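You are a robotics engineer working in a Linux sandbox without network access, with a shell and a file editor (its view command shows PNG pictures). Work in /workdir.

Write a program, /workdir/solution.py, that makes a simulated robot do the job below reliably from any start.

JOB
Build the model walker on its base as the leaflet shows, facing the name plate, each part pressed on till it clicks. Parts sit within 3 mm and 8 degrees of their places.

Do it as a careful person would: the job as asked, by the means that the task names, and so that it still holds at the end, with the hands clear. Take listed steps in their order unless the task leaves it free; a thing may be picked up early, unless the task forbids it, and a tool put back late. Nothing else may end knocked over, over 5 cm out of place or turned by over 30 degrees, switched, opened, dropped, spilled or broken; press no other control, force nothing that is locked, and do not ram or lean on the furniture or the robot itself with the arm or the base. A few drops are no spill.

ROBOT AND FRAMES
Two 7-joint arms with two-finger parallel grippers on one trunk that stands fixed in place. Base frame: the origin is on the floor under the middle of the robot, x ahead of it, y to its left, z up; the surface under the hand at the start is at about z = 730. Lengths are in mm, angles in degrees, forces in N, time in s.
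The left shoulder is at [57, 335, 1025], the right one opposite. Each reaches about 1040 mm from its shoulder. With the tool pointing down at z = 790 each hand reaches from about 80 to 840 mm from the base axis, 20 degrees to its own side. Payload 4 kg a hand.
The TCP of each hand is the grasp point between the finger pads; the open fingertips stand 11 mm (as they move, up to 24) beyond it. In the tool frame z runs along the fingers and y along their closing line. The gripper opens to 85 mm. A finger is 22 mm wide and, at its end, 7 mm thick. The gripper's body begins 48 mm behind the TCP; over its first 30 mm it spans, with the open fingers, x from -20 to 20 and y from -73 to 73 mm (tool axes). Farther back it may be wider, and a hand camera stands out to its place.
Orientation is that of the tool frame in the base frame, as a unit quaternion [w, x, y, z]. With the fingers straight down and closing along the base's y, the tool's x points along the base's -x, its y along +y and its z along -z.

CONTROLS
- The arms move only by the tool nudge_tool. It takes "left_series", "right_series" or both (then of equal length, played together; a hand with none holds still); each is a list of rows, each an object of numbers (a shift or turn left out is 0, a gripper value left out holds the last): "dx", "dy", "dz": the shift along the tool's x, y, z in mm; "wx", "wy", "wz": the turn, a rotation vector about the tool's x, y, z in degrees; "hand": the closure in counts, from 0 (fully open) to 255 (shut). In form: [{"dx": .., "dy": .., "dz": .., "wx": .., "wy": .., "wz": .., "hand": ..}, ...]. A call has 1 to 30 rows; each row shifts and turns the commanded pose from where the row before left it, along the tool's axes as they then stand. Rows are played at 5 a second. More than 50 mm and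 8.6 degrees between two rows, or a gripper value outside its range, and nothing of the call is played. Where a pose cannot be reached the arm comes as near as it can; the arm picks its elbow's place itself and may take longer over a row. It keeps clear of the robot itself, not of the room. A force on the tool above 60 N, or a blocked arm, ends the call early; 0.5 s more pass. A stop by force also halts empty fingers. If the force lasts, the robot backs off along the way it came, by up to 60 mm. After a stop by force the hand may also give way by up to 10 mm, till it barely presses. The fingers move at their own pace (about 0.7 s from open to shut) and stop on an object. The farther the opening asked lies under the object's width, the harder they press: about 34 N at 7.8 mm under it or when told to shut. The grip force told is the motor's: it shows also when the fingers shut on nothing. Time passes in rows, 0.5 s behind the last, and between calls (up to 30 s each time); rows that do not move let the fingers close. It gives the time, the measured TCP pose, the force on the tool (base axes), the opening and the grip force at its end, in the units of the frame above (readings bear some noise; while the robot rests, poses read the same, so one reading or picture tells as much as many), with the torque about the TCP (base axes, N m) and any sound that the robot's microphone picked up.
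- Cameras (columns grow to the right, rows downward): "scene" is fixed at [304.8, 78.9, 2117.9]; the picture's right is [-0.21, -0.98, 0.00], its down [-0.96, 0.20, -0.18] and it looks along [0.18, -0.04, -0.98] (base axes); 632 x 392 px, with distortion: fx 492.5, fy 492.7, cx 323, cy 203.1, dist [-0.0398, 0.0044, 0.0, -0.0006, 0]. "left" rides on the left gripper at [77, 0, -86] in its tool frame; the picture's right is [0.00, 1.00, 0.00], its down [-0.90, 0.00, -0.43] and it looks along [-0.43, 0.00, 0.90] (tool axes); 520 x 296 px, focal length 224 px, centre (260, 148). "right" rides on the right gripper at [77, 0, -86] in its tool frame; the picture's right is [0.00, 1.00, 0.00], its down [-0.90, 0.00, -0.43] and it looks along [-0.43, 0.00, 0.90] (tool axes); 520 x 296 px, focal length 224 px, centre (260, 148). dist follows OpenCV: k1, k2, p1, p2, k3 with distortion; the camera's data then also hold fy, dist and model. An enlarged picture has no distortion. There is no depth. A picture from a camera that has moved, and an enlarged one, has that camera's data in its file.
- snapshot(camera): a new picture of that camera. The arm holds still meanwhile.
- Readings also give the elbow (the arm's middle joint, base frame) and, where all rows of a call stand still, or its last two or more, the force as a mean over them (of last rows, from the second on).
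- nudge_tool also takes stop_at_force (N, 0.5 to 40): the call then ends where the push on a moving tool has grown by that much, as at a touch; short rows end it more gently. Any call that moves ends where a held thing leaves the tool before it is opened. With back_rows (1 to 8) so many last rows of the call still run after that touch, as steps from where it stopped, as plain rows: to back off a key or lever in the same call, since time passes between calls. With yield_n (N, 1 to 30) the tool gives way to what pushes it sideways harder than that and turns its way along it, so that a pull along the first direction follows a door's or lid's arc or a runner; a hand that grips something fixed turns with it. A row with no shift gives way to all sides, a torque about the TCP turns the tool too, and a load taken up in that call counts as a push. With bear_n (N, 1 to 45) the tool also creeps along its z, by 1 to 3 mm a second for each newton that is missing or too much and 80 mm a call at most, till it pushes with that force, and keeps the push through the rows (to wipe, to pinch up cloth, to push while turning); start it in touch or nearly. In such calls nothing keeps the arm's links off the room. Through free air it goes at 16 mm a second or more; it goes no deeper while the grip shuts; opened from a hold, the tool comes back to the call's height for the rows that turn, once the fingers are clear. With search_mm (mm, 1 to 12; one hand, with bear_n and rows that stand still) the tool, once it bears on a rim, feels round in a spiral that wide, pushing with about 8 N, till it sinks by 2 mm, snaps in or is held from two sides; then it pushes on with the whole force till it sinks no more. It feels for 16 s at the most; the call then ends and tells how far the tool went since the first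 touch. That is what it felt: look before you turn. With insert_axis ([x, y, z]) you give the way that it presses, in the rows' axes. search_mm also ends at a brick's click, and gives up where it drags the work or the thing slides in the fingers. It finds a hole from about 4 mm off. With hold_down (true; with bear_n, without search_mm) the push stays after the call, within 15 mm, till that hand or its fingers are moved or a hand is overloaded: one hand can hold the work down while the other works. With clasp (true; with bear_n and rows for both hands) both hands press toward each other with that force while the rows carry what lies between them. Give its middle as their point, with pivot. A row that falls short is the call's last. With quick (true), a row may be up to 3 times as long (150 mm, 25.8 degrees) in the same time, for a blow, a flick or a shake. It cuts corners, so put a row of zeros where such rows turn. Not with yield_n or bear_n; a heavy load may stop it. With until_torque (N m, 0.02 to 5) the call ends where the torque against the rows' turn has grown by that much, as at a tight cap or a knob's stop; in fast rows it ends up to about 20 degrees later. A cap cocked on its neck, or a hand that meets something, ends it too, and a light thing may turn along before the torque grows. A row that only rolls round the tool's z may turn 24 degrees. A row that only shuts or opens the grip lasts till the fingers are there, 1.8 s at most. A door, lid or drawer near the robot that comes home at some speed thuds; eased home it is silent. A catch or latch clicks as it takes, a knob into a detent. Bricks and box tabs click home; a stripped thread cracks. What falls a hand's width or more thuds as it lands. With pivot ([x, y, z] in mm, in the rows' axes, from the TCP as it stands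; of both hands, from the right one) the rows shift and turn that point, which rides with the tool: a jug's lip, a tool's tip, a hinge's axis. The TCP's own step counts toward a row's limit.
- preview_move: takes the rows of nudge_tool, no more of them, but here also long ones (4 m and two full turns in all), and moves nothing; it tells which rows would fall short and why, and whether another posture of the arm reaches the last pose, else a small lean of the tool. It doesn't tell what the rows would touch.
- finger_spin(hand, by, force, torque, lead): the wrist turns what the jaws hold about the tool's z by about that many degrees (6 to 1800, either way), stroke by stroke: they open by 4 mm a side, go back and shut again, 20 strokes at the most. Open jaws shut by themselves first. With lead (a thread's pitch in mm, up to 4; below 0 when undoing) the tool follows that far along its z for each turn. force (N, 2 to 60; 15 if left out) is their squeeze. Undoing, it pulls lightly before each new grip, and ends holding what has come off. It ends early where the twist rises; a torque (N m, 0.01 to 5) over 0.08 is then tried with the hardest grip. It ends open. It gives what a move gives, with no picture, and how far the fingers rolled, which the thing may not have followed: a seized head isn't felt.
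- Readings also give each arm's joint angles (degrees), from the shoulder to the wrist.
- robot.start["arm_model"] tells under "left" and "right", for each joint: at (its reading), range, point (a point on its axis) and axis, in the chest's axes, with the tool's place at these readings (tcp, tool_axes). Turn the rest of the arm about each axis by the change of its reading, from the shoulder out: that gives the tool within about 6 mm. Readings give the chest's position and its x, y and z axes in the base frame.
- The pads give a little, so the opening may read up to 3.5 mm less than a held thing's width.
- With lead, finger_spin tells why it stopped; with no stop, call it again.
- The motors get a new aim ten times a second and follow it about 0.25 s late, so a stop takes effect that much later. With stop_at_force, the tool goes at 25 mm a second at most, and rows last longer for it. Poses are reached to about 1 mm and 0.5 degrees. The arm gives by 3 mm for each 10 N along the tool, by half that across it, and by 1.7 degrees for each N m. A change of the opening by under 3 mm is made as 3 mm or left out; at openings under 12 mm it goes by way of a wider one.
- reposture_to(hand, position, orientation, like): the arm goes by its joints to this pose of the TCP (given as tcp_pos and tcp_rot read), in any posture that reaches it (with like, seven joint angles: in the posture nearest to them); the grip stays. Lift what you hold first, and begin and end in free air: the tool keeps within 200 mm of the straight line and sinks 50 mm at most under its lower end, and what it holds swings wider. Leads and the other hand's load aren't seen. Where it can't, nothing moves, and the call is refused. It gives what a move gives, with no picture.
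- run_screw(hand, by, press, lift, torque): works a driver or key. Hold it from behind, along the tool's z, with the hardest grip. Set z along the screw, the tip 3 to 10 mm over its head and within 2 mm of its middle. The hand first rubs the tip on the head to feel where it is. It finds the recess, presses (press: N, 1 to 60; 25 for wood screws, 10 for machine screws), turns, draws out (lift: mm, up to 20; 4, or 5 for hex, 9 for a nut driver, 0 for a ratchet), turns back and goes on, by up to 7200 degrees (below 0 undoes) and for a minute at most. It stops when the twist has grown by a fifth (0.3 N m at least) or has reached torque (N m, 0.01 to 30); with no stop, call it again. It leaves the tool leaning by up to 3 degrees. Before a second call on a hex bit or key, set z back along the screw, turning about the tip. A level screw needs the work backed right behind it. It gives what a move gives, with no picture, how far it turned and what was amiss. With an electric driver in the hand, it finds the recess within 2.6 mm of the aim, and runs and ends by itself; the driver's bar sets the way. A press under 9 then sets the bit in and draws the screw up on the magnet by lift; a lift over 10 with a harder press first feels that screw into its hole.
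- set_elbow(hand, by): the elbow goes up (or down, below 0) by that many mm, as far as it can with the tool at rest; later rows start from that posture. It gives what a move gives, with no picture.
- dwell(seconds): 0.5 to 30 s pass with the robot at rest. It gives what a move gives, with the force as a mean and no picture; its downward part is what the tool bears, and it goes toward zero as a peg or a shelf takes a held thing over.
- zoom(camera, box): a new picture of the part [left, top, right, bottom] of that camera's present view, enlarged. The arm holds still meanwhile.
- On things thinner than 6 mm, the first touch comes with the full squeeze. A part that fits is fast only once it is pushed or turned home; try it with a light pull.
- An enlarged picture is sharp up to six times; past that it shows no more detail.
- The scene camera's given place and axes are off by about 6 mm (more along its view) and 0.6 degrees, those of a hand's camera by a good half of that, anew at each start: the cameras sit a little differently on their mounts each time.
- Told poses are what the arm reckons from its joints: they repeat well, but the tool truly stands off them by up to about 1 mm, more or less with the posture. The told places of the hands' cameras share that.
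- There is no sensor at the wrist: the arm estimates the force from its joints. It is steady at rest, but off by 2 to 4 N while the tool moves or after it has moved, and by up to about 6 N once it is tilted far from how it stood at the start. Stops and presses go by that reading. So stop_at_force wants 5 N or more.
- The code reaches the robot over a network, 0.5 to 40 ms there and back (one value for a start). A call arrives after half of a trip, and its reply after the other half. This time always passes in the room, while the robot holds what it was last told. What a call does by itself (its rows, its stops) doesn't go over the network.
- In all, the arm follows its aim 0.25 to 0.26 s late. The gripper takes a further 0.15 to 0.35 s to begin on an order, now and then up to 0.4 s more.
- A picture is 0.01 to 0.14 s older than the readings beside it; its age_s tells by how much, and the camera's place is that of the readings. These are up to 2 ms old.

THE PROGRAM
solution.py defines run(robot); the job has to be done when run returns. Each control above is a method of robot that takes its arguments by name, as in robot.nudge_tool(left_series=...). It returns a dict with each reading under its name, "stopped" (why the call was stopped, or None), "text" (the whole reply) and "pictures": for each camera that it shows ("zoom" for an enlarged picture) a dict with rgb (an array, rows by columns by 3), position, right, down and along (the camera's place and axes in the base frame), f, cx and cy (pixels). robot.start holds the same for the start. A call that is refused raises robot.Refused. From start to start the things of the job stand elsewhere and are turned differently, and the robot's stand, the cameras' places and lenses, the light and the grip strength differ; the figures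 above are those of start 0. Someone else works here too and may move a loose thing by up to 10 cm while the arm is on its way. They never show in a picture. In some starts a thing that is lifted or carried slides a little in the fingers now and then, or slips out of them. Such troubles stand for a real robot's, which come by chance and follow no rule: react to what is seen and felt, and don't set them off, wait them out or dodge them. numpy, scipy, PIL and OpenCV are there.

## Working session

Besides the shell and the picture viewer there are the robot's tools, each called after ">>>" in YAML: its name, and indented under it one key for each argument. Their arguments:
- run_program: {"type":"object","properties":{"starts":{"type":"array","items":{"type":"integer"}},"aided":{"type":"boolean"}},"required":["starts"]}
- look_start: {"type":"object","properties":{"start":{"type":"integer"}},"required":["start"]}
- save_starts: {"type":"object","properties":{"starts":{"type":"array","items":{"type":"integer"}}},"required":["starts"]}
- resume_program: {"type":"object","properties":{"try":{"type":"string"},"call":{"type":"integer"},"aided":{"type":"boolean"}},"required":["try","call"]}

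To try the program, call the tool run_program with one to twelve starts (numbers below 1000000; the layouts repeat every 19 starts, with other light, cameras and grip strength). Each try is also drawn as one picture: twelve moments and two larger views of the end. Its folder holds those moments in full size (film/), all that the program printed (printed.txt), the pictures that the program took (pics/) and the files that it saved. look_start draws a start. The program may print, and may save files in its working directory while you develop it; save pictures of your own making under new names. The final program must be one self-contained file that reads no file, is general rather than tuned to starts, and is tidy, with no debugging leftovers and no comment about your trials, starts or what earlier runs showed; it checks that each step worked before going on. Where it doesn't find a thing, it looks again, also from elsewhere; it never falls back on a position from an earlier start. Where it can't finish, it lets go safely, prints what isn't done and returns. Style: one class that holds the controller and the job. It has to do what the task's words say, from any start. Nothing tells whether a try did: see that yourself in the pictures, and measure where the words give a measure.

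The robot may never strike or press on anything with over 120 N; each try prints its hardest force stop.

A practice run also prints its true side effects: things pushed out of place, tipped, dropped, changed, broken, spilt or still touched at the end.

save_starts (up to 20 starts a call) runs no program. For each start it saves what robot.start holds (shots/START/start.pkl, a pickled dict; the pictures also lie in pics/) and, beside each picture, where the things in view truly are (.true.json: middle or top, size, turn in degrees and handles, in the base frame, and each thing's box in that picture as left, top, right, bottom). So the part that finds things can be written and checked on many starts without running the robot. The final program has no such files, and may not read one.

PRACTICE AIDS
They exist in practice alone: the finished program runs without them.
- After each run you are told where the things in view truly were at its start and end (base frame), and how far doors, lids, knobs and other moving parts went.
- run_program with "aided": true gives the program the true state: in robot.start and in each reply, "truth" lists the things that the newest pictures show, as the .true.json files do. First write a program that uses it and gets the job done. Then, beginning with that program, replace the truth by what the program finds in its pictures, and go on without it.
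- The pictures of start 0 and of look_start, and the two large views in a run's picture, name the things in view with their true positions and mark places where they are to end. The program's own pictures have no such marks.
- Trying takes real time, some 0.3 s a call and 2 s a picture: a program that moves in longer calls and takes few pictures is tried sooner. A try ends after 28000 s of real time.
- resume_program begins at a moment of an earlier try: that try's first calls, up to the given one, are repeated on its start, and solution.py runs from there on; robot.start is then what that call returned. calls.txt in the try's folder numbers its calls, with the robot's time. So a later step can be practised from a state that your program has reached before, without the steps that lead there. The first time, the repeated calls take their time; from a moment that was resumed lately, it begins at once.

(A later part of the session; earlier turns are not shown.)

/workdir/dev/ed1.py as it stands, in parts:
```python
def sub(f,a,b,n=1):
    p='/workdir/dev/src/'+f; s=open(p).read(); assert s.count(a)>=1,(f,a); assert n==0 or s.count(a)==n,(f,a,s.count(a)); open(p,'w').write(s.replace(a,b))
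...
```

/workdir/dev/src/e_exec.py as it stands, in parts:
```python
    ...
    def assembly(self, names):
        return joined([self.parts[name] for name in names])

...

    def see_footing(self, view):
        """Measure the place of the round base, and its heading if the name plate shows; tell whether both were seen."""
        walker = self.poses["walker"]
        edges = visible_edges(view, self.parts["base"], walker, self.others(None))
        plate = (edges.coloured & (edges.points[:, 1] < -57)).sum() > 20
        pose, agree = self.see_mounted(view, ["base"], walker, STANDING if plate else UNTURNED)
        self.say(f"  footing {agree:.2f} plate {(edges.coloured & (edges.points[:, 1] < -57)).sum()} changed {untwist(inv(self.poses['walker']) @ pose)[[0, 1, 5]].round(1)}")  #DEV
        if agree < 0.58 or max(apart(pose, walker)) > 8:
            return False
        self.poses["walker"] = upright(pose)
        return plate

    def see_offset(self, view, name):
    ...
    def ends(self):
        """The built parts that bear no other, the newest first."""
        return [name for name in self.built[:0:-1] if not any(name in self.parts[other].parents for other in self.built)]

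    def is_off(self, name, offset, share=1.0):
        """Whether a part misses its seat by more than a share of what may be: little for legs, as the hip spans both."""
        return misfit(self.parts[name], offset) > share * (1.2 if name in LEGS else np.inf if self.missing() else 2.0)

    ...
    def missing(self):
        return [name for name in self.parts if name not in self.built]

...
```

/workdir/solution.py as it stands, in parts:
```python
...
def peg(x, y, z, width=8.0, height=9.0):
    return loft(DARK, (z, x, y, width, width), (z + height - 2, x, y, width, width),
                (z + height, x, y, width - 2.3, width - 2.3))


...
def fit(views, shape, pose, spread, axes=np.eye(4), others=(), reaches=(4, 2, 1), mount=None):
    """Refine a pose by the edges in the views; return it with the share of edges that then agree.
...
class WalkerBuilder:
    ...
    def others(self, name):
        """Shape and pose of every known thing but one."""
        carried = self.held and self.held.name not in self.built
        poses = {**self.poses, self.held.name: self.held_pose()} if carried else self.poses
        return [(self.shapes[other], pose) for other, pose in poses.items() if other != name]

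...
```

```bash
cd /workdir/dev; sed -n 290,550p src/e_exec.py; cat rec.py
```

```text
                height = max(height + error[2], 0 if piece.overhung else -4)
                held.tool = inv(shift(*-rising * height) @ self.held_pose()) @ self.tool()
            if outcome != "tip":
                break
            untried[norm(spots - tried[:2], axis=1) < 1.2] *= 0.15
            tips.append(height + error[2] - piece.peg_height)
            error = rising * np.clip(max(tips), -4, 6) * (abs(max(tips)) > 1.3)
        return outcome

    def straighten(self, goal):
        """Bring the hand, while it holds a part of the walker, exactly over a pose."""
        pinch = (0, 0, fingertip(self.held.width) - 8)
        for _ in range(4):
            self.say(f"  square {(self.tool() - goal)[:3, 3].round(1)} {apart(goal, self.tool())[1]:.1f} force {self.reading[self.hand + '_wrist_force']}")  #DEV
            if norm((apply(goal, pinch) - apply(self.tool(), pinch))[:2]) < 0.5 and apart(goal, self.tool())[1] < 1:
                break
            self.steer(goal)

    def square_up(self):
        """With the part clicked home and still held, take out the lean and twist that the joints' play allows.

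        A leg also leans in the fingers, so it is looked at after each try. The torso is centred by way of the
        head, which is twisted to and fro by less and less.
        """
        held, piece = self.held, self.parts[self.held.name]
        for _ in range(4 if held.name in LEGS else 1):
            view = self.look(apply(self.poses["walker"], self.assembly(self.built[:3]).corners), 8)
            self.see_footing(view)
            seat = self.poses["walker"] @ piece.seat
            offset = self.see_offset(view, held.name) if held.name in LEGS else None
            if offset is not None:
                held.tool = inv(seat @ twist(offset)) @ view.tool
                if misfit(piece, offset) < 0.7:
                    return
            goal = shift(z=0.3 if piece.overhung else -0.5) @ seat @ held.tool
            self.straighten(goal)
        if held.name == "head":
            head = self.aims[self.hand] @ inv(held.tool)
            stops = [head @ turn("z", angle) @ held.tool for angle in (0, 6.5, -5.5, 4.7, -4, 3.3, 0)]
            self.play([pose for a, b in zip(stops, stops[1:]) for pose in line(a, b, swerve=5) + [b, b]])
            self.straighten(goal)

    def tamp(self, name):
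        """Let go of a part that is stuck on its peg, and push it home with the shut fingertips."""
        piece, clicks = self.parts[name], self.clicks
        self.poses[name] = self.held_pose()
        self.let_go()
        crown = np.r_[apply(self.poses[name], piece.crown)[:2], TABLE + apply(piece.seat, piece.crown)[2]]
        ground, heights = self.ground(name), []
        self.set_gap(0)
        for goal in [goal for lean in (0, 12, 24) for goal in self.viewpoints(crown, fingertip(0), lean)]:
            if (self.clicks == clicks and len(heights) < 3 and clearance(ground.wide, goal, HAND_POINTS) > 3
                    and self.reachable(line(self.aims[self.hand], goal)) and self.travel(shift(z=24) @ goal)):
                self.steer(shift(z=10) @ goal)
                heights.append(self.push(piece, 10)[1])
                self.slide(shift(z=30) @ self.aims[self.hand])
        if self.clicks == clicks and not any(-2.5 < height < 1 for height in heights):
            raise RuntimeError(f"the {name} stands on its peg but does not go home")

    def count_in(self, name):
        self.poses.pop(name)
        self.set_built(self.built + [name])
        self.unchecked = True
        self.say(f"the {name} is pressed home")

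    def mount(self, name):
        """Press the held part onto the walker."""
        held, piece = self.held, self.parts[name]
        for _ in range(2):
            seat = self.see_seat()
            self.see_held()
            self.carry(seat, True)
            self.check_place(seat)
            self.slide(seat @ piece.hover @ held.tool, 10, stop_at_force=9)
            self.see_held()
            self.slide(seat @ piece.hover @ held.tool, 5)
            self.slide(shift(z=piece.peg_height + 4.5) @ seat @ held.tool, 5)
            outcome = self.press(seat)
            if outcome == "click":
                self.count_in(name)
                self.square_up()
                self.let_go()
                return
            if outcome == "jam":
                self.see_held()
                off = (self.held_pose() - seat)[:3, 3]
                self.say(f"  no click, off {off.round(1)}")  #DEV
                if norm(off[:2]) < 4.5 and -2.5 < off[2] < piece.peg_height - 3:
                    self.tamp(name)
                    self.count_in(name)
                    return
            self.slide(shift(z=piece.peg_height + 7) @ self.aims[self.hand], 4)
            self.slide(self.waiting_pose(name, seat, True) @ held.tool, 8)
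        self.unchecked = True
        raise RuntimeError(f"the {name} does not go onto its peg")

    # ------------------------------------------------------------ checking

    def ends(self):
        """The built parts that bear no other, the newest first."""
        return [name for name in self.built[:0:-1] if not any(name in self.parts[other].parents for other in self.built)]

    def is_off(self, name, offset, share=1.0):
        """Whether a part misses its seat by more than a share of what may be: little for legs, as the hip spans both."""
        return misfit(self.parts[name], offset) > share * (1.2 if name in LEGS else np.inf if self.missing() else 2.0)

    def inspect(self):
        """The offsets of the walker's ends, seen from here and from other sides while in doubt; None if it has moved."""
        shape, sightings, offsets = self.shapes["walker"], {name: [] for name in self.ends()}, None
        for goal in [None, *self.viewpoints(apply(self.poses["walker"], shape.centre), 150)]:
            if goal is None or self.travel(goal):
                view = self.look(apply(self.poses["walker"], shape.corners), 8)
                if self.see_footing(view):
                    for name, seen in sightings.items():
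                        seen += [offset for offset in [self.see_offset(view, name)] if offset is not None]
                    offsets = {name: np.median(seen, 0) for name, seen in sightings.items() if seen}
                    if all(name in offsets and not self.is_off(name, offsets[name], 0.6) for name in sightings):
                        break
        return offsets

    def has_come_off(self, name):
        """Look round the walker for a part that is not seen on it. If it lies there, it counts as loose again."""
        walker, before = self.poses["walker"], self.built
        self.set_built(set(before) - {name})
        if (self.attempt(self.relocate, name, walker[:3, 3], SURE)
                and apart(self.poses[name], walker @ self.parts[name].seat, self.parts[name].centre)[0] > 10):
            self.say(f"the {name} has come off")
            return True
        self.poses.pop(name, None)
        self.set_built(before)
        return False

    def true_up(self, name, offset):
        """Take hold of a built part again and square it up."""
        self.say(f"truing up the {name}")
        before, self.boldness = self.built, 1
        self.poses[name] = self.poses["walker"] @ self.parts[name].seat @ twist(offset)
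        self.set_built(set(before) - {name})
        moves = self.cheapest_moves(name, False)
        self.poses.pop(name)
        self.set_built(before)
        if moves and moves[0].seated:
            self.approach(moves[0])
            self.grasp(name, moves[0].source, moves[0].grip)
            self.square_up()
            self.let_go()

    def review(self, trued):
        """Check that the walker's ends are on and sit true, and mend one thing that is amiss.

        The head is tried first, since it also straightens all that is under it.
        """
        self.unchecked, offsets = False, self.inspect()
        if offsets is None:
            self.relocate("walker", self.poses["walker"][:3, 3])
            self.unchecked = True
        elif any(self.has_come_off(name) for name in self.ends() if name not in offsets):
            self.unchecked = True
        else:
            self.askew = [name for name, offset in offsets.items() if misfit(self.parts[name], offset) > 3]
            off = [name for name, offset in offsets.items() if self.is_off(name, offset)]
            choices = [name for name in offsets if (name in off or off and name == "head") and trued.count(name) < 2]
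            if choices:
                trued.append(min(choices, key=trued.count))
                self.unchecked = True
                self.true_up(trued[-1], offsets[trued[-1]])

    # ------------------------------------------------------------ the whole job

    def prepare(self):
        """Clear the scene camera's view, find the kit and calibrate the hands' cameras on the base."""
        for hand in HANDS:
            self.hand = hand
            self.use(None)
        scene = self.cameras["scene"]
        scene.correction = np.eye(4)
        views = self.survey()
        seen = self.poses["walker"][:2, 3]
        first = apply(self.poses.get("bent leg", np.eye(4)), self.parts["bent leg"].centre)
        for hand in sorted(HANDS, key=lambda hand: SIDE[hand] * first[1]):
            self.use(hand)
            self.calibrate()
        error = shift(*(self.poses["walker"][:2, 3] - seen))
        self.say(f"scene error {error[:2, 3].round(1)} found {list(self.poses)}")  #DEV
        scene.correction = inv(camera_pose(scene.first)) @ error @ camera_pose(scene.first)
        self.rim = error @ self.rim
        for view in views:
            view.pose, view.rim = error @ view.pose, self.rim
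        self.poses = {name: pose if name == "walker" else error @ pose for name, pose in self.poses.items()}
        self.mark_room(views)

    def advance(self, name):
        """Make one move that brings a part nearer to its seat, or onto it."""
        if name not in self.poses:
            self.relocate(name, self.last_seen.get(name, self.poses["walker"][:3, 3]))
        move = self.plan(name)
        self.say(f"{name}{'!' * self.boldness}: " + ", ".join(f"{m.hand} {np.degrees(np.arccos(-(m.source @ m.grip.tool)[2, 2] * .9999)):.0f}>{np.degrees(np.arccos(-(m.target @ m.grip.tool)[2, 2] * .9999)):.0f} w{m.grip.width}" for m in move.chain))  #DEV
        self.bad_grips.append((name, move.grip.tool))
        if not self.fetch(name, move):
            if apart(self.poses.get(name, np.eye(4)), move.source)[0] > 3:
                self.bad_grips.pop()
            return
        if move.seated:
            self.mount(name)
        else:
            self.set_down(move.target)
        self.bad_grips.pop()

    def free_hand(self):
        """After a mishap: give up what the hand holds, or draw it back from what it may touch."""
        if self.held and self.held.name in self.built:
            self.let_go()
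        elif self.held:
            self.put_aside()
        elif self.hand and self.tool()[2, 3] < TABLE + 200:
            self.aims[self.hand] = self.tool()
            self.slide(self.tool() @ shift(z=-30), 15)

    def attempt(self, step, *arguments):
        """Run a step and tell whether it went through; if not, free the hand for the next try."""
        try:
            step(*arguments)
            return True
        except Exception as mishap:
            self.say(f"trouble: {mishap}")
            if not isinstance(mishap, RuntimeError): import traceback; self.say("trouble" + traceback.format_exc()[-500:])  #DEV
        for _ in range(2):
            try:
                self.free_hand()
                break
            except Exception as mishap:
                self.say(f"trouble: {mishap}")
        return False

    def missing(self):
        return [name for name in self.parts if name not in self.built]

    def build(self):
        if any(self.attempt(self.prepare) for _ in range(4)):
            tries = []
            while self.missing() and tries.count(self.missing()[0]) < 14:
                tries.append(self.missing()[0])
                self.attempt(self.advance, tries[-1])
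                trued = []
                for _ in range(8):
                    if self.unchecked:
                        self.attempt(self.review, trued)
                self.devcheck()  #DEV
        self.attempt(self.use, None)
        undone = [f"the {name} is not on" for name in self.missing()] + [f"the {name} is askew" for name in self.askew]
        self.say(f"not done: {', '.join(undone)}" if undone else "the walker is built")


def run(robot):
    WalkerBuilder(robot).build()


import pickle as _pickle, traceback as _tb, time as _time
class _Rec:
    def __init__(s,r): s.r=r; s.last_truth=None; s.start=r.start; s.Refused=r.Refused; s.f=open('log.pkl','wb'); _pickle.dump(r.start,s.f)
    def __getattr__(s,n):
        def call(**k):
            try: o=getattr(s.r,n)(**k)
            except s.Refused as e:
                _pickle.dump((n,k,str(e)),s.f); s.f.flush(); raise
            if n=='zoom' and 'truth' in o: s.last_truth=o['truth']
            _pickle.dump((n,k,o),s.f); s.f.flush(); return o
        return call
def _say(self,text):
    t=f"{self.reading['time_s']:6.1f} s  {text}"
    open('say.txt','a').write(t+'\n')
    if str(text).startswith(('trouble','not done','the walker is','heard','looking','truing')): print(t[:110])
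WalkerBuilder.say=_say
_run=run
def run(robot):
    try: _run(_Rec(robot))
    except Exception: print(_tb.format_exc()[-900:])
_TN=dict(zip(['model base','bent model leg','straight model leg','model hip block','model torso','claw arm','lamp arm','model head'],['base','bent leg','straight leg','hip','torso','claw arm','lamp arm','head']))
def _errors(things):
    K=kit(); T={_TN[t['name']]:t for t in things if t['name'] in _TN}; o=''
    if 'base' not in T: return 'no base'
    B=shift(*T['base']['centre'][:2],730)@turn('z',T['base']['yaw'])
    for n in list(K)[1:]:
        if n in T:
            V=np.vstack([b.corners for b in K[n].bodies]); e=apply(inv(B),T[n]['centre'])-apply(K[n].seat,(V.min(0)+V.max(0))/2)
            o+=f" {n[:4]} {e[0]:.1f},{e[1]:.1f},{e[2]:.1f}/{(T[n]['yaw']-T['base']['yaw']+180)%360-180:.0f}/{T[n]['tilt']:.0f}"
    return o
_run2=run
def run(robot):
    _run2(robot)
    if 'truth' in robot.start:
        t=robot.snapshot(camera='scene')['truth']; e=_errors(t if isinstance(t,list) else t['things']); print(e); open('say.txt','a').write('ERR'+e+'\n')
def _devcheck(self):
    t=self.robot.last_truth
    if t and self.built[-1]!=getattr(self,'_lastb','base'):
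        self._lastb=self.built[-1]; self.say('  TRUE'+_errors([x for x in t if _TN.get(x['name']) in self.built]))
WalkerBuilder.devcheck=_devcheck
```

```bash
cd /workdir/runs; for s in 43 44; do echo == $s; grep -E "trouble|truing|TRUE|ERR|pressed home|no click|looking|built|not done|heard" 028_start$s/say.txt | cut -c1-220 | tail -32; done; sed -n 10,22p ../dev/src/b_vision.py
```

```text
== 43
 143.1 s    no click, off [ 0.6 -0.7  4.8]
 163.2 s  the bent leg is pressed home
 163.2 s    TRUE bent -0.2,-0.2,0.4/0/0
 212.0 s    no click, off [ 1.7 -0.5  4.9]
 229.9 s  the straight leg is pressed home
 229.9 s    TRUE bent -0.2,-0.2,-0.6/0/0 stra -0.0,0.0,0.4/0/0
 309.9 s    no click, off [ 2.6 -0.6  5.5]
 329.6 s  the hip is pressed home
 329.6 s    TRUE bent -0.1,0.7,0.4/1/0 stra -0.0,0.0,0.4/-1/0 hip -0.1,0.8,0.5/0/0
 384.0 s    no click, off [0.1 0.4 4.4]
 402.6 s  the torso is pressed home
 402.6 s    TRUE bent -0.1,0.7,-0.6/1/0 stra -0.0,0.0,0.4/-1/0 hip -0.2,-0.2,-0.5/-1/0 tors -0.7,0.8,-0.5/0/0
 492.0 s  the claw arm is pressed home
 497.9 s    TRUE bent 0.9,0.7,0.4/-1/1 stra -0.0,0.0,0.4/0/1 hip 0.9,0.7,0.5/-1/0 tors 1.3,0.7,0.5/0/1 claw 1.6,0.1,0.1/1/1
 525.7 s    no click, off [ 2.1 -0.7  4.3]
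 541.8 s    no click, off [ 0.2 -1.1  5.8]
 544.3 s  trouble: the lamp arm does not go onto its peg
 624.1 s    no click, off [ 1.1 -2.8  4.2]
 641.2 s    no click, off [-0.2 -1.4  5.3]
 643.8 s  trouble: the lamp arm does not go onto its peg
 693.7 s    no click, off [ 0.3 -2.3  4.2]
 712.8 s  the lamp arm is pressed home
 716.9 s    TRUE bent 0.0,-0.6,0.4/0/0 stra 0.7,-0.7,0.4/-2/1 hip -0.2,-1.2,0.5/-1/2 tors 1.1,-1.3,1.5/2/3 claw 1.7,-2.6,2.2/3/1 lamp -0.8,-0.8,-0.8/0/4
 802.6 s    no click, off [ 2.1 -2.6  4.5]
 839.1 s  the head is pressed home
 853.5 s  truing up the head
 895.5 s    TRUE bent 1.1,0.3,0.4/1/1 stra 0.7,-0.7,0.4/-1/1 hip 0.9,-0.3,0.5/-1/0 tors 1.1,-0.3,0.5/0/0 claw 1.9,-0.6,0.2/1/1 lamp 0.2,-0.9,0.2/-2/2 head 0.9,-0.1,0.5/0/1
 900.5 s  the walker is built
ERR bent 1.1,0.3,0.4/1/1 stra 0.7,-0.7,0.4/-1/1 hip 0.9,-0.3,0.5/-1/0 tors 1.1,-0.3,0.5/0/0 claw 1.9,-0.6,0.2/1/1 lamp 0.2,-0.9,0.2/-2/2 head 0.9,-0.1,0.5/0/1
== 44
 144.5 s    no click, off [-1.  -1.5  4.3]
 163.6 s  the bent leg is pressed home
 177.7 s    TRUE bent -0.2,-0.5,0.4/0/0
 225.5 s    no click, off [-0.2 -1.3  4. ]
 244.3 s  the straight leg is pressed home
 244.3 s    TRUE bent 0.8,-0.4,0.4/0/0 stra 0.6,0.3,-0.6/-1/0
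 287.0 s    no click, off [0.4 0.  6. ]
 309.8 s  the hip is pressed home
 309.8 s    TRUE bent -0.3,0.5,0.4/0/0 stra -0.4,0.2,0.4/-1/1 hip 0.2,0.8,0.5/0/1
 343.2 s    no click, off [-0.6  0.1  5. ]
 363.4 s  the torso is pressed home
 363.4 s    TRUE bent -0.3,0.5,0.4/0/0 stra -0.4,0.2,0.4/-1/0 hip 0.2,0.8,0.5/0/0 tors -0.5,0.7,0.5/0/1
 401.9 s  trouble: the claw arm slipped out of the fingers
 403.0 s  looking for the claw arm
 515.8 s  the claw arm is pressed home
 522.6 s    TRUE bent -0.3,0.5,0.4/0/0 stra -0.4,0.2,0.4/0/0 hip 0.3,-0.2,0.5/0/0 tors -0.3,-0.3,0.5/-1/3 claw -0.3,0.9,-0.8/1/1
 564.4 s  trouble: the lamp arm slipped out of the fingers
 565.5 s  looking for the lamp arm
 598.6 s  trouble: the lamp arm has shifted too far in the fingers
 626.0 s  looking for the lamp arm
 668.8 s    no click, off [ 0.7 -0.4  5. ]
 689.5 s  the lamp arm is pressed home
 693.6 s    TRUE bent -1.3,0.3,0.4/1/1 stra -0.4,0.2,0.4/0/0 hip -0.8,0.7,0.5/0/0 tors -0.5,0.7,0.5/0/1 claw -0.2,-0.1,1.2/2/2 lamp -0.7,0.4,0.2/0/0
 723.8 s    no click, off [0.4 0.3 5.2]
 743.1 s  the head is pressed home
 743.1 s    TRUE bent -0.3,0.5,0.4/0/0 stra -0.4,0.2,-0.6/0/0 hip 0.2,0.8,0.5/0/0 tors -0.5,0.7,-0.5/0/0 claw 0.6,1.0,0.2/2/0 lamp 0.3,0.6,0.2/0/1 head 0.0,1.0,-0.5/0/0
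 749.0 s  the walker is built
ERR bent -0.3,0.5,0.4/0/0 stra -0.4,0.2,-0.6/0/0 hip 0.2,0.8,0.5/0/0 tors -0.5,0.7,-0.5/0/0 claw 0.6,1.0,0.2/2/0 lamp 0.3,0.6,0.2/0/1 head 0.0,1.0,-0.5/0/0
UNTURNED = np.array([20, 20, 0.01, 0.01, 0.01, 0.01])
ON_TABLE = np.array([20, 20, 0.7, 0.7, 0.7, 20])
HELD_FAST = np.array([3, 3, 0.02, 0.05, 0.05, 0.1])
PIVOTED = np.array([4, 1, 0.02, 1.2, 10, 1.2])
IN_FINGERS = np.array([4, 0.8, 4, 1.2, 10, 1.2])
IN_JOINT = np.array([4, 4, 0.3, 3, 3, 3])
ANYHOW = np.array([10, 10, 4, 12, 12, 20])


def white_balance(rgb):
    """Gains that make the picture's dull mid-tones grey."""
    pixels = cv2.blur(rgb.astype(np.float32), (3, 3)).reshape(-1, 3)
    gains = np.ones(3)
```

```bash
cd /workdir/dev; cp -r src src_v8; cat > ed11.py <<'EOF'
exec(open('ed1.py').read())
E='e_exec.py'
sub(E,"-2.5 < off[2] < piece.peg_height - 3:","-2.5 < off[2] < piece.peg_height - 2.5:")
sub(E,'''    def see_footing(self, view):
        """Measure the place of the round base, and its heading if the name plate shows; tell whether both were seen."""''',
'''    def see_footing(self, view, heading_known=False):
        """Measure the round base's place, and its heading if the name plate shows; tell whether both are known."""''')
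sub(E,"        return plate\n","        return plate or heading_known\n")
sub(E,'''        """The offsets of the walker's ends, seen from here and from other sides while in doubt; None if it has moved."""
        shape, sightings, offsets = self.shapes["walker"], {name: [] for name in self.ends()}, None
''','''        """The offsets of the walker's ends, seen from as many sides as it takes to be sure; None if it has moved."""
        shape, sightings, offsets = self.shapes["walker"], {name: [] for name in self.ends()}, None
        enough = 1 if self.missing() else 3
''')
sub(E,"                if self.see_footing(view):\n","                if self.see_footing(view, offsets is not None):\n")
sub(E,'''                    if all(name in offsets and not self.is_off(name, offsets[name], 0.6) for name in sightings):
''','''                    if all(len(seen) >= enough and not self.is_off(name, offsets[name], 0.6)
                           for name, seen in sightings.items()):
''')
EOF
cat ed1.py | head -20; python3 ed11.py; ./mk.sh final; awk 'length>120{print FILENAME": "FNR": "length": "$0}' ../solution.py; python3 -m pyflakes ../solution.py 2>&1 | head
```

```text
def sub(f,a,b,n=1):
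    p='/workdir/dev/src/'+f; s=open(p).read(); assert s.count(a)>=1,(f,a); assert n==0 or s.count(a)==n,(f,a,s.count(a)); open(p,'w').write(s.replace(a,b))
def between(f,a,b,new):
    p='/workdir/dev/src/'+f; s=open(p).read(); i=s.index(a); j=s.index(b,i); open(p,'w').write(s[:i]+new+s[j:])
1797 ../solution.py
../solution.py: 1388: 121:         return max((fit([view], self.assembly(names), walker, spread, np.eye(4), others + self.others("walker"), reaches)
../solution.py: 1529: 121:         """Push the held part onto its peg. Where it lands on the tip, it is lifted and tried on the next likeliest spot.
../solution.py: 1645: 121:         return [name for name in self.built[:0:-1] if not any(name in self.parts[other].parents for other in self.built)]
../solution.py: 1648: 121:         """Whether a part misses its seat by more than a share of what may be: little for legs, as the hip spans both."""
python3.13: No module named pyflakes
```

```bash
cd /workdir/dev; cat > ed12.py <<'EOF'
exec(open('ed1.py').read())
E='e_exec.py'
sub(E,'''        return max((fit([view], self.assembly(names), walker, spread, np.eye(4), others + self.others("walker"), reaches)
                    for reaches in ((4, 2, 1), (7, 4, 2, 1))), key=lambda result: result[1])
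''','''        shape, others = self.assembly(names), others + self.others("walker")
        return max((fit([view], shape, walker, spread, np.eye(4), others, reaches)
                    for reaches in ((4, 2, 1), (7, 4, 2, 1))), key=lambda result: result[1])
''')
sub(E,"Push the held part onto its peg. Where it lands on the tip, it is lifted and tried on the next likeliest spot.","Push the held part onto its peg. If it lands on the tip, lift it and try the next likeliest spot.")
sub(E,'''        return [name for name in self.built[:0:-1] if not any(name in self.parts[other].parents for other in self.built)]
''','''        bearers = {parent for name in self.built for parent in self.parts[name].parents}
        return [name for name in self.built[:0:-1] if name not in bearers]
''')
sub(E,'''"""Whether a part misses its seat by more than a share of what may be: little for legs, as the hip spans both."""''','''"""Whether a part misses its seat by over a share of its allowance, small for legs as the hip spans both."""''')
EOF
python3 ed12.py; ./mk.sh final; awk 'length>120{print FNR": "length": "$0}' ../solution.py
cat > unused.py <<'EOF'
import ast,collections,re
src=open('/workdir/solution.py').read(); t=ast.parse(src)
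uses=collections.Counter()
for n in ast.walk(t):
    if isinstance(n,ast.Name) and isinstance(n.ctx,ast.Load): uses[n.id]+=1
    if isinstance(n,ast.Attribute) and isinstance(n.ctx,ast.Load): uses[n.attr]+=1
for n in ast.walk(t):
    if isinstance(n,ast.FunctionDef):
        if not uses[n.name]: print('unused def',n.name)
        loads={m.id for m in ast.walk(n) if isinstance(m,ast.Name) and isinstance(m.ctx,ast.Load)}
        for m in ast.walk(n):
            if isinstance(m,ast.Name) and isinstance(m.ctx,ast.Store) and m.id not in loads and m.id!='_': print('unused local',n.name,m.id)
        for a in n.args.args:
            if a.arg not in loads: print('unused arg',n.name,a.arg)
    if isinstance(n,ast.Name) and isinstance(n.ctx,ast.Store) and n.id.isupper() and not uses[n.id]: print('unused const',n.id)
    if isinstance(n,ast.Attribute) and isinstance(n.ctx,ast.Store) and not uses[n.attr]: print('unused attr',n.attr)
    if isinstance(n,ast.Call) and getattr(n.func,'id','')=='Record':
        for k in n.keywords:
            if k.arg and not uses[k.arg]: print('unused field',k.arg)
EOF
python3 unused.py; grep -n "#" ../solution.py | grep -v "# ---"; ./mk.sh
```

```text
1799 ../solution.py
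unused def run
unused def __init__
unused const BACKGROUND
294:LIKELY, SURE = 0.95, 1.15  # scores of a fit, by colours and edges
295:PLAIN = 0.5  # the share of its edges that show a part to be there
587:# From cautious to bold: the mm taken to be free round the kit, those kept from loose parts by the fingers and from
588:# all things by the rest of the hand, and those by which the fingers open wider than a part.
1372:        if aside > 2.6:  # it has slid toward the fingertips, and so away from the camera too
1866 ../solution.py
```

>>> run_program:
  starts: [1000,1001,1002,1003,1004,1005,1006,1007,1008,1009]
  aided: false

```text
start 1000: the program ran to its end; ended at 436 s after 388 calls; force stops 0; side effects: none; picture: runs/029_start1000/film.png
truly, at the start (base frame, mm): model base middle [732.0, 78.0, 741.0], turned 88.0 degrees; bent model leg middle [552.0, -180.0, 740.0], turned -176.0 degrees; straight model leg middle [577.0, 178.0, 740.0], turned -165.0 degrees; model hip block middle [534.0, -35.0, 742.0], turned 122.0 degrees; model torso middle [688.0, -96.0, 755.0], turned -43.0 degrees; claw arm middle [436.0, 167.0, 745.0], turned 1.0 degrees; lamp arm middle [610.0, 266.0, 742.0], turned 159.0 degrees; model head middle [519.0, 272.0, 740.0], turned 147.0 degrees; black piano key middle [528.0, -246.0, 744.0], turned -93.0 degrees; blue patch lead middle [504.0, 386.0, 733.0]; blue plug middle [596.0, 365.0, 736.0], turned -90.0 degrees; blue plug middle [596.0, 407.0, 736.0], turned -90.0 degrees; a piano key middle [509.0, -298.0, 738.0], turned -92.0 degrees; yellow patch lead middle [504.0, 478.0, 733.0]; black piano key middle [688.0, -231.0, 744.0], turned -93.0 degrees; yellow plug middle [596.0, 457.0, 736.0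], turned -90.0 degrees
truly, at the end (base frame, mm): model base middle [732.0, 77.0, 741.0], turned 88.0 degrees; bent model leg middle [745.0, 56.0, 784.0], turned 89.0 degrees; straight model leg middle [723.0, 99.0, 784.0], turned 88.0 degrees; model hip block middle [734.0, 77.0, 827.0], turned 88.0 degrees; model torso middle [730.0, 77.0, 856.0], turned 89.0 degrees; claw arm middle [746.0, 35.0, 843.0], turned 89.0 degrees; lamp arm middle [745.0, 118.0, 843.0], turned 88.0 degrees; model head middle [733.0, 77.0, 883.0], turned 88.0 degrees; f piano key middle [509.0, -454.0, 738.0], turned -92.0 degrees; low c piano key middle [509.0, -506.0, 738.0], turned -87.0 degrees; yellow patch lead middle [504.0, 478.0, 733.0]; high c piano key middle [509.0, -402.0, 738.0], turned -87.0 degrees; blue patch lead middle [504.0, 386.0, 733.0]; white patch lead middle [504.0, 571.0, 733.0]; d piano key middle [509.0, -350.0, 738.0], turned -89.0 degrees; yellow plug middle [596.0, 457.0, 736.0], turned -90.0 degrees
 168.8 s  looking for the hip
 435.6 s  the walker is built

start 1001: the program ran to its end; ended at 505 s after 447 calls; force stops 0; side effects: none; picture: runs/029_start1001/film.png
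truly, at the start (base frame, mm): model base middle [576.0, 201.0, 741.0], turned 100.0 degrees; bent model leg middle [570.0, -91.0, 740.0], turned 139.0 degrees; straight model leg middle [766.0, 161.0, 740.0], turned 52.0 degrees; model hip block middle [833.0, 46.0, 742.0], turned 125.0 degrees; model torso middle [772.0, -182.0, 755.0], turned 152.0 degrees; claw arm middle [418.0, 176.0, 745.0], turned -158.0 degrees; lamp arm middle [610.0, 29.0, 742.0], turned -14.0 degrees; model head middle [531.0, 27.0, 740.0], turned -42.0 degrees; blue patch lead middle [504.0, 336.0, 733.0]; blue plug middle [596.0, 315.0, 736.0], turned -90.0 degrees; blue plug middle [596.0, 357.0, 736.0], turned -90.0 degrees; black piano key middle [528.0, -296.0, 744.0], turned -93.0 degrees; yellow patch lead middle [504.0, 428.0, 733.0]; yellow plug middle [596.0, 407.0, 736.0], turned -90.0 degrees; black piano key middle [688.0, -281.0, 744.0], turned -93.0 degrees; a piano key middle [509.0, -348.0, 738.0], turned -92.0 degrees
truly, at the end (base frame, mm): model base middle [575.0, 203.0, 741.0], turned 98.0 degrees; bent model leg middle [591.0, 184.0, 784.0], turned 98.0 degrees; straight model leg middle [562.0, 222.0, 784.0], turned 99.0 degrees; model hip block middle [576.0, 203.0, 827.0], turned 99.0 degrees; model torso middle [572.0, 202.0, 856.0], turned 98.0 degrees; claw arm middle [595.0, 163.0, 843.0], turned 99.0 degrees; lamp arm middle [580.0, 246.0, 843.0], turned 99.0 degrees; model head middle [576.0, 202.0, 883.0], turned 99.0 degrees; f piano key middle [509.0, -504.0, 738.0], turned -92.0 degrees; high c piano key middle [509.0, -452.0, 738.0], turned -87.0 degrees; d piano key middle [509.0, -400.0, 738.0], turned -89.0 degrees; yellow patch lead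 middle [504.0, 428.0, 733.0]; white patch lead middle [504.0, 521.0, 733.0]; low c piano key middle [509.0, -556.0, 738.0], turned -87.0 degrees; a piano key middle [509.0, -348.0, 738.0], turned -92.0 degrees; blue patch lead middle [504.0, 336.0, 733.0]
 505.2 s  the walker is built

start 1002: the program ran to its end; ended at 813 s after 734 calls; force stops 0; side effects: none; picture: runs/029_start1002/film.png
truly, at the start (base frame, mm): model base middle [727.0, -17.0, 741.0], turned 45.0 degrees; bent model leg middle [545.0, 272.0, 740.0], turned -105.0 degrees; straight model leg middle [738.0, 191.0, 740.0], turned -103.0 degrees; model hip block middle [452.0, 16.0, 742.0], turned -92.0 degrees; model torso middle [626.0, 127.0, 755.0], turned -153.0 degrees; claw arm middle [553.0, -18.0, 745.0], turned 21.0 degrees; lamp arm middle [463.0, 264.0, 742.0], turned -70.0 degrees; model head middle [637.0, 229.0, 740.0], turned -121.0 degrees; blue patch lead middle [504.0, 386.0, 733.0]; blue plug middle [596.0, 365.0, 736.0], turned -90.0 degrees; black piano key middle [527.0, -246.0, 744.0], turned -93.0 degrees; blue plug middle [596.0, 407.0, 736.0], turned -90.0 degrees; yellow patch lead middle [504.0, 478.0, 733.0]; a piano key middle [509.0, -298.0, 738.0], turned -92.0 degrees; yellow plug middle [596.0, 457.0, 736.0], turned -90.0 degrees; yellow plug middle [596.0, 499.0, 736.0], turned -90.0 degrees
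truly, at the end (base frame, mm): model base middle [730.0, -18.0, 741.0], turned 45.0 degrees; bent model leg middle [724.0, -42.0, 784.0], turned 42.0 degrees; straight model leg middle [739.0, 3.0, 784.0], turned 45.0 degrees; model hip block middle [734.0, -20.0, 827.0], turned 42.0 degrees; model torso middle [733.0, -19.0, 857.0], turned 47.0 degrees; claw arm middle [716.0, -60.0, 842.0], turned 47.0 degrees; lamp arm middle [771.0, 1.0, 843.0], turned 43.0 degrees; model head middle [736.0, -23.0, 889.0], turned 47.0 degrees; f piano key middle [509.0, -454.0, 738.0], turned -92.0 degrees; low c piano key middle [509.0, -506.0, 738.0], turned -87.0 degrees; yellow patch lead middle [504.0, 478.0, 733.0]; high c piano key middle [509.0, -402.0, 738.0], turned -87.0 degrees; blue patch lead middle [504.0, 386.0, 733.0]; white patch lead middle [505.0, 571.0, 733.0]; d piano key middle [509.0, -350.0, 738.0], turned -89.0 degrees; yellow plug middle [596.0, 457.0, 736.0], turned -90.0 degrees
 490.4 s  looking for the lamp arm
 700.4 s  trouble: the head stands on its peg but does not go home
 813.0 s  not done: the head is not on

start 1003: the program ran to its end; ended at 553 s after 486 calls; force stops 0; side effects: none; picture: runs/029_start1003/film.png
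truly, at the start (base frame, mm): model base middle [725.0, 61.0, 741.0], turned -41.0 degrees; bent model leg middle [574.0, 39.0, 740.0], turned 145.0 degrees; straight model leg middle [530.0, 177.0, 740.0], turned -154.0 degrees; model hip block middle [461.0, 298.0, 742.0], turned 64.0 degrees; model torso middle [683.0, -161.0, 755.0], turned -124.0 degrees; claw arm middle [774.0, -120.0, 745.0], turned -115.0 degrees; lamp arm middle [425.0, 138.0, 742.0], turned 173.0 degrees; model head middle [678.0, 200.0, 740.0], turned -96.0 degrees; black piano key middle [527.0, -246.0, 744.0], turned -93.0 degrees; a piano key middle [509.0, -298.0, 738.0], turned -92.0 degrees; blue patch lead middle [504.0, 386.0, 733.0]; blue plug middle [596.0, 365.0, 736.0], turned -90.0 degrees; d piano key middle [509.0, -350.0, 738.0], turned -89.0 degrees; blue plug middle [596.0, 407.0, 736.0], turned -90.0 degrees; high c piano key middle [509.0, -402.0, 738.0], turned -87.0 degrees; yellow plug middle [596.0, 457.0, 736.0], turned -90.0 degrees
truly, at the end (base frame, mm): model base middle [725.0, 61.0, 741.0], turned -40.0 degrees; bent model leg middle [701.0, 65.0, 784.0], turned -40.0 degrees; straight model leg middle [748.0, 55.0, 784.0], turned -41.0 degrees; model hip block middle [724.0, 60.0, 827.0], turned -41.0 degrees; model torso middle [726.0, 63.0, 856.0], turned -41.0 degrees; claw arm middle [684.0, 78.0, 843.0], turned -42.0 degrees; lamp arm middle [748.0, 25.0, 843.0], turned -41.0 degrees; model head middle [724.0, 60.0, 883.0], turned -41.0 degrees; f piano key middle [509.0, -454.0, 738.0], turned -92.0 degrees; low c piano key middle [509.0, -506.0, 738.0], turned -87.0 degrees; yellow patch lead middle [504.0, 478.0, 733.0]; high c piano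 key middle [509.0, -402.0, 738.0], turned -87.0 degrees; blue patch lead middle [504.0, 386.0, 733.0]; white patch lead middle [505.0, 571.0, 733.0]; d piano key middle [509.0, -350.0, 738.0], turned -89.0 degrees; yellow plug middle [596.0, 457.0, 736.0], turned -90.0 degrees
  88.4 s  trouble: the bent leg slipped out of the fingers
  89.5 s  looking for the bent leg
 552.8 s  the walker is built

start 1004: the program ran to its end; ended at 540 s after 469 calls; force stops 0; side effects: none; picture: runs/029_start1004/film.png
truly, at the start (base frame, mm): model base middle [599.0, -14.0, 741.0], turned -170.0 degrees; bent model leg middle [472.0, -76.0, 740.0], turned 48.0 degrees; straight model leg middle [613.0, 211.0, 740.0], turned -89.0 degrees; model hip block middle [606.0, -216.0, 742.0], turned 68.0 degrees; model torso middle [453.0, -189.0, 755.0], turned -87.0 degrees; claw arm middle [759.0, 51.0, 745.0], turned -30.0 degrees; lamp arm middle [751.0, -99.0, 742.0], turned 151.0 degrees; model head middle [403.0, 43.0, 740.0], turned -121.0 degrees; black piano key middle [478.0, -346.0, 744.0], turned -93.0 degrees; blue plug middle [546.0, 265.0, 736.0], turned -90.0 degrees; blue patch lead middle [454.0, 286.0, 733.0]; blue plug middle [546.0, 307.0, 736.0], turned -90.0 degrees; black piano key middle [638.0, -331.0, 744.0], turned -93.0 degrees; a piano key middle [459.0, -398.0, 738.0], turned -92.0 degrees; yellow plug middle [546.0, 357.0, 736.0], turned -90.0 degrees; black piano key middle [628.0, -373.0, 744.0], turned -86.0 degrees
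truly, at the end (base frame, mm): model base middle [599.0, -15.0, 741.0], turned -169.0 degrees; bent model leg middle [617.0, 1.0, 784.0], turned -168.0 degrees; straight model leg middle [580.0, -29.0, 784.0], turned -170.0 degrees; model hip block middle [598.0, -14.0, 827.0], turned -170.0 degrees; model torso middle [599.0, -18.0, 856.0], turned -171.0 degrees; claw arm middle [638.0, 5.0, 843.0], turned -170.0 degrees; lamp arm middle [555.0, -10.0, 843.0], turned -169.0 degrees; model head middle [598.0, -15.0, 883.0], turned -170.0 degrees; d piano key middle [459.0, -450.0, 738.0], turned -89.0 degrees; high c piano key middle [459.0, -502.0, 738.0], turned -87.0 degrees; white patch lead middle [454.0, 471.0, 733.0]; a piano key middle [459.0, -398.0, 738.0], turned -92.0 degrees; f piano key middle [459.0, -554.0, 738.0], turned -92.0 degrees; yellow patch lead middle [454.0, 378.0, 733.0]; white plug middle [546.0, 491.0, 736.0], turned -90.0 degrees; white plug middle [546.0, 449.0, 736.0], turned -90.0 degrees
 539.6 s  the walker is built

start 1005: the program ran to its end; ended at 600 s after 488 calls; force stops 0; side effects: none; picture: runs/029_start1005/film.png
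truly, at the start (base frame, mm): model base middle [662.0, -65.0, 741.0], turned -82.0 degrees; bent model leg middle [663.0, 162.0, 740.0], turned -5.0 degrees; straight model leg middle [651.0, 69.0, 740.0], turned 112.0 degrees; model hip block middle [795.0, 1.0, 742.0], turned 39.0 degrees; model torso middle [677.0, -214.0, 755.0], turned -81.0 degrees; claw arm middle [485.0, -21.0, 745.0], turned 90.0 degrees; lamp arm middle [477.0, 168.0, 742.0], turned -23.0 degrees; model head middle [763.0, 93.0, 740.0], turned 54.0 degrees; blue plug middle [596.0, 265.0, 736.0], turned -90.0 degrees; blue plug middle [596.0, 307.0, 736.0], turned -90.0 degrees; blue patch lead middle [504.0, 286.0, 733.0]; black piano key middle [527.0, -346.0, 744.0], turned -93.0 degrees; yellow plug middle [596.0, 357.0, 736.0], turned -90.0 degrees; yellow patch lead middle [504.0, 378.0, 733.0]; yellow plug middle [596.0, 399.0, 736.0], turned -90.0 degrees; a piano key middle [509.0, -398.0, 738.0], turned -92.0 degrees
truly, at the end (base frame, mm): model base middle [663.0, -65.0, 741.0], turned -82.0 degrees; bent model leg middle [648.0, -46.0, 784.0], turned -82.0 degrees; straight model leg middle [676.0, -84.0, 783.0], turned -83.0 degrees; model hip block middle [662.0, -65.0, 826.0], turned -83.0 degrees; model torso middle [666.0, -64.0, 855.0], turned -80.0 degrees; claw arm middle [642.0, -26.0, 843.0], turned -80.0 degrees; lamp arm middle [658.0, -107.0, 843.0], turned -83.0 degrees; model head middle [663.0, -65.0, 883.0], turned -82.0 degrees; d piano key middle [509.0, -450.0, 738.0], turned -89.0 degrees; high c piano key middle [509.0, -502.0, 738.0], turned -87.0 degrees; white patch lead middle [505.0, 471.0, 733.0]; a piano key middle [509.0, -398.0, 738.0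], turned -92.0 degrees; f piano key middle [509.0, -554.0, 738.0], turned -92.0 degrees; yellow patch lead middle [504.0, 378.0, 733.0]; black piano key middle [527.0, -346.0, 744.0], turned -93.0 degrees; low c piano key middle [509.0, -606.0, 738.0], turned -87.0 degrees
 471.9 s  looking for the head
 556.5 s  truing up the head
 599.6 s  the walker is built

start 1006: the program ran to its end; ended at 504 s after 472 calls; force stops 0; side effects: none; picture: runs/029_start1006/film.png
truly, at the start (base frame, mm): model base middle [684.0, 6.0, 741.0], turned 16.0 degrees; bent model leg middle [638.0, -190.0, 740.0], turned -92.0 degrees; straight model leg middle [552.0, -72.0, 740.0], turned 125.0 degrees; model hip block middle [536.0, -246.0, 742.0], turned -132.0 degrees; model torso middle [725.0, -226.0, 755.0], turned 125.0 degrees; claw arm middle [816.0, -102.0, 745.0], turned 6.0 degrees; lamp arm middle [478.0, 69.0, 742.0], turned -74.0 degrees; model head middle [573.0, 98.0, 740.0], turned 110.0 degrees; black piano key middle [527.0, -346.0, 744.0], turned -93.0 degrees; a piano key middle [509.0, -398.0, 738.0], turned -92.0 degrees; black piano key middle [687.0, -331.0, 744.0], turned -93.0 degrees; black piano key middle [677.0, -373.0, 744.0], turned -86.0 degrees; d piano key middle [509.0, -450.0, 738.0], turned -89.0 degrees; black piano key middle [687.0, -419.0, 744.0], turned -88.0 degrees; high c piano key middle [509.0, -502.0, 738.0], turned -87.0 degrees; blue patch lead middle [504.0, 286.0, 733.0]
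truly, at the end (base frame, mm): model base middle [685.0, 5.0, 741.0], turned 17.0 degrees; bent model leg middle [668.0, -13.0, 784.0], turned 16.0 degrees; straight model leg middle [702.0, 20.0, 784.0], turned 17.0 degrees; model hip block middle [685.0, 3.0, 827.0], turned 15.0 degrees; model torso middle [684.0, 7.0, 856.0], turned 17.0 degrees; claw arm middle [648.0, -21.0, 843.0], turned 15.0 degrees; lamp arm middle [729.0, 5.0, 844.0], turned 17.0 degrees; model head middle [685.0, 4.0, 883.0], turned 16.0 degrees; d piano key middle [509.0, -450.0, 738.0], turned -89.0 degrees; high c piano key middle [509.0, -502.0, 738.0], turned -87.0 degrees; white patch lead middle [505.0, 471.0, 733.0]; a piano key middle [509.0, -398.0, 738.0], turned -92.0 degrees; f piano key middle [509.0, -554.0, 738.0], turned -92.0 degrees; yellow patch lead middle [504.0, 378.0, 733.0]; black piano key middle [527.0, -346.0, 744.0], turned -93.0 degrees; low c piano key middle [509.0, -606.0, 738.0], turned -87.0 degrees
 503.6 s  the walker is built

start 1007: the program ran to its end; ended at 524 s after 472 calls; force stops 0; side effects: none; picture: runs/029_start1007/film.png
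truly, at the start (base frame, mm): model base middle [583.0, 145.0, 741.0], turned 100.0 degrees; bent model leg middle [713.0, 110.0, 740.0], turned -125.0 degrees; straight model leg middle [730.0, -121.0, 740.0], turned -177.0 degrees; model hip block middle [814.0, -10.0, 742.0], turned -47.0 degrees; model torso middle [592.0, 3.0, 755.0], turned -148.0 degrees; claw arm middle [560.0, -95.0, 745.0], turned 132.0 degrees; lamp arm middle [438.0, 152.0, 742.0], turned 147.0 degrees; model head middle [681.0, -15.0, 740.0], turned 159.0 degrees; blue patch lead middle [504.0, 336.0, 733.0]; blue plug middle [596.0, 315.0, 736.0], turned -90.0 degrees; blue plug middle [596.0, 357.0, 736.0], turned -90.0 degrees; yellow plug middle [596.0, 407.0, 736.0], turned -90.0 degrees; yellow patch lead middle [504.0, 428.0, 733.0]; black piano key middle [527.0, -296.0, 744.0], turned -93.0 degrees; yellow plug middle [596.0, 449.0, 736.0], turned -90.0 degrees; a piano key middle [509.0, -348.0, 738.0], turned -92.0 degrees
truly, at the end (base frame, mm): model base middle [583.0, 145.0, 741.0], turned 100.0 degrees; bent model leg middle [599.0, 127.0, 784.0], turned 100.0 degrees; straight model leg middle [570.0, 164.0, 784.0], turned 100.0 degrees; model hip block middle [585.0, 146.0, 827.0], turned 99.0 degrees; model torso middle [580.0, 145.0, 856.0], turned 101.0 degrees; claw arm middle [605.0, 107.0, 843.0], turned 100.0 degrees; lamp arm middle [586.0, 189.0, 843.0], turned 101.0 degrees; model head middle [583.0, 145.0, 883.0], turned 100.0 degrees; f piano key middle [509.0, -504.0, 738.0], turned -92.0 degrees; high c piano key middle [509.0, -452.0, 738.0], turned -87.0 degrees; d piano key middle [509.0, -400.0, 738.0], turned -89.0 degrees; yellow patch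 lead middle [504.0, 428.0, 733.0]; white patch lead middle [505.0, 521.0, 733.0]; low c piano key middle [509.0, -556.0, 738.0], turned -87.0 degrees; a piano key middle [509.0, -348.0, 738.0], turned -92.0 degrees; blue patch lead middle [504.0, 336.0, 733.0]
 443.7 s  truing up the head
 481.8 s  truing up the claw arm
 523.9 s  the walker is built

start 1008: the program ran to its end; ended at 656 s after 623 calls; force stops 0; side effects: none; picture: runs/029_start1008/film.png
truly, at the start (base frame, mm): model base middle [625.0, -17.0, 741.0], turned 69.0 degrees; bent model leg middle [748.0, 64.0, 740.0], turned 92.0 degrees; straight model leg middle [430.0, -87.0, 740.0], turned -144.0 degrees; model hip block middle [702.0, 162.0, 742.0], turned 150.0 degrees; model torso middle [579.0, -224.0, 755.0], turned 16.0 degrees; claw arm middle [474.0, -220.0, 745.0], turned 110.0 degrees; lamp arm middle [522.0, 182.0, 742.0], turned 103.0 degrees; model head middle [597.0, 174.0, 740.0], turned -168.0 degrees; blue plug middle [546.0, 265.0, 736.0], turned -90.0 degrees; black piano key middle [478.0, -346.0, 744.0], turned -93.0 degrees; blue patch lead middle [454.0, 286.0, 733.0]; blue plug middle [546.0, 307.0, 736.0], turned -90.0 degrees; a piano key middle [459.0, -398.0, 738.0], turned -92.0 degrees; yellow plug middle [546.0, 357.0, 736.0], turned -90.0 degrees; black piano key middle [638.0, -331.0, 744.0], turned -93.0 degrees; d piano key middle [459.0, -450.0, 738.0], turned -89.0 degrees
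truly, at the end (base frame, mm): model base middle [625.0, -16.0, 741.0], turned 68.0 degrees; bent model leg middle [629.0, -41.0, 784.0], turned 66.0 degrees; straight model leg middle [624.0, 7.0, 784.0], turned 68.0 degrees; model hip block middle [626.0, -17.0, 827.0], turned 68.0 degrees; model torso middle [622.0, -15.0, 856.0], turned 68.0 degrees; claw arm middle [623.0, -60.0, 843.0], turned 69.0 degrees; lamp arm middle [651.0, 19.0, 843.0], turned 72.0 degrees; model head middle [626.0, -16.0, 883.0], turned 69.0 degrees; d piano key middle [459.0, -450.0, 738.0], turned -89.0 degrees; high c piano key middle [459.0, -502.0, 738.0], turned -87.0 degrees; white patch lead middle [454.0, 471.0, 733.0]; a piano key middle [459.0, -398.0, 738.0], turned -92.0 degrees; f piano key middle [459.0, -554.0, 738.0], turned -92.0 degrees; yellow patch lead middle [454.0, 378.0, 733.0]; white plug middle [546.0, 491.0, 736.0], turned -90.0 degrees; white plug middle [546.0, 449.0, 736.0], turned -90.0 degrees
 227.8 s  truing up the bent leg
 613.1 s  truing up the head
 655.8 s  the walker is built

start 1009: the program ran to its end; ended at 439 s after 396 calls; force stops 0; side effects: none; picture: runs/029_start1009/film.png
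truly, at the start (base frame, mm): model base middle [691.0, 71.0, 741.0], turned 92.0 degrees; bent model leg middle [433.0, -26.0, 740.0], turned 173.0 degrees; straight model leg middle [685.0, 200.0, 740.0], turned 152.0 degrees; model hip block middle [731.0, 311.0, 742.0], turned 115.0 degrees; model torso middle [554.0, 145.0, 755.0], turned 52.0 degrees; claw arm middle [500.0, 276.0, 745.0], turned 76.0 degrees; lamp arm middle [516.0, 62.0, 742.0], turned -3.0 degrees; model head middle [421.0, 54.0, 740.0], turned 45.0 degrees; blue plug middle [546.0, 365.0, 736.0], turned -90.0 degrees; blue plug middle [546.0, 407.0, 736.0], turned -90.0 degrees; blue patch lead middle [454.0, 386.0, 733.0]; yellow plug middle [546.0, 457.0, 736.0], turned -90.0 degrees; yellow patch lead middle [454.0, 478.0, 733.0]; yellow plug middle [546.0, 499.0, 736.0], turned -90.0 degrees; white plug middle [546.0, 549.0, 736.0], turned -90.0 degrees; black piano key middle [478.0, -246.0, 744.0], turned -93.0 degrees
truly, at the end (base frame, mm): model base middle [692.0, 69.0, 741.0], turned 92.0 degrees; bent model leg middle [705.0, 48.0, 783.0], turned 93.0 degrees; straight model leg middle [681.0, 89.0, 784.0], turned 91.0 degrees; model hip block middle [693.0, 68.0, 827.0], turned 92.0 degrees; model torso middle [689.0, 68.0, 855.0], turned 92.0 degrees; claw arm middle [708.0, 27.0, 843.0], turned 92.0 degrees; lamp arm middle [702.0, 110.0, 843.0], turned 92.0 degrees; model head middle [692.0, 68.0, 883.0], turned 92.0 degrees; f piano key middle [459.0, -454.0, 738.0], turned -92.0 degrees; low c piano key middle [459.0, -506.0, 738.0], turned -87.0 degrees; yellow patch lead middle [454.0, 478.0, 733.0]; high c piano key middle [459.0, -402.0, 738.0], turned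 -87.0 degrees; blue patch lead middle [454.0, 386.0, 733.0]; white patch lead middle [454.0, 571.0, 733.0]; d piano key middle [459.0, -350.0, 738.0], turned -89.0 degrees; yellow plug middle [546.0, 457.0, 736.0], turned -90.0 degrees
 438.6 s  the walker is built
```

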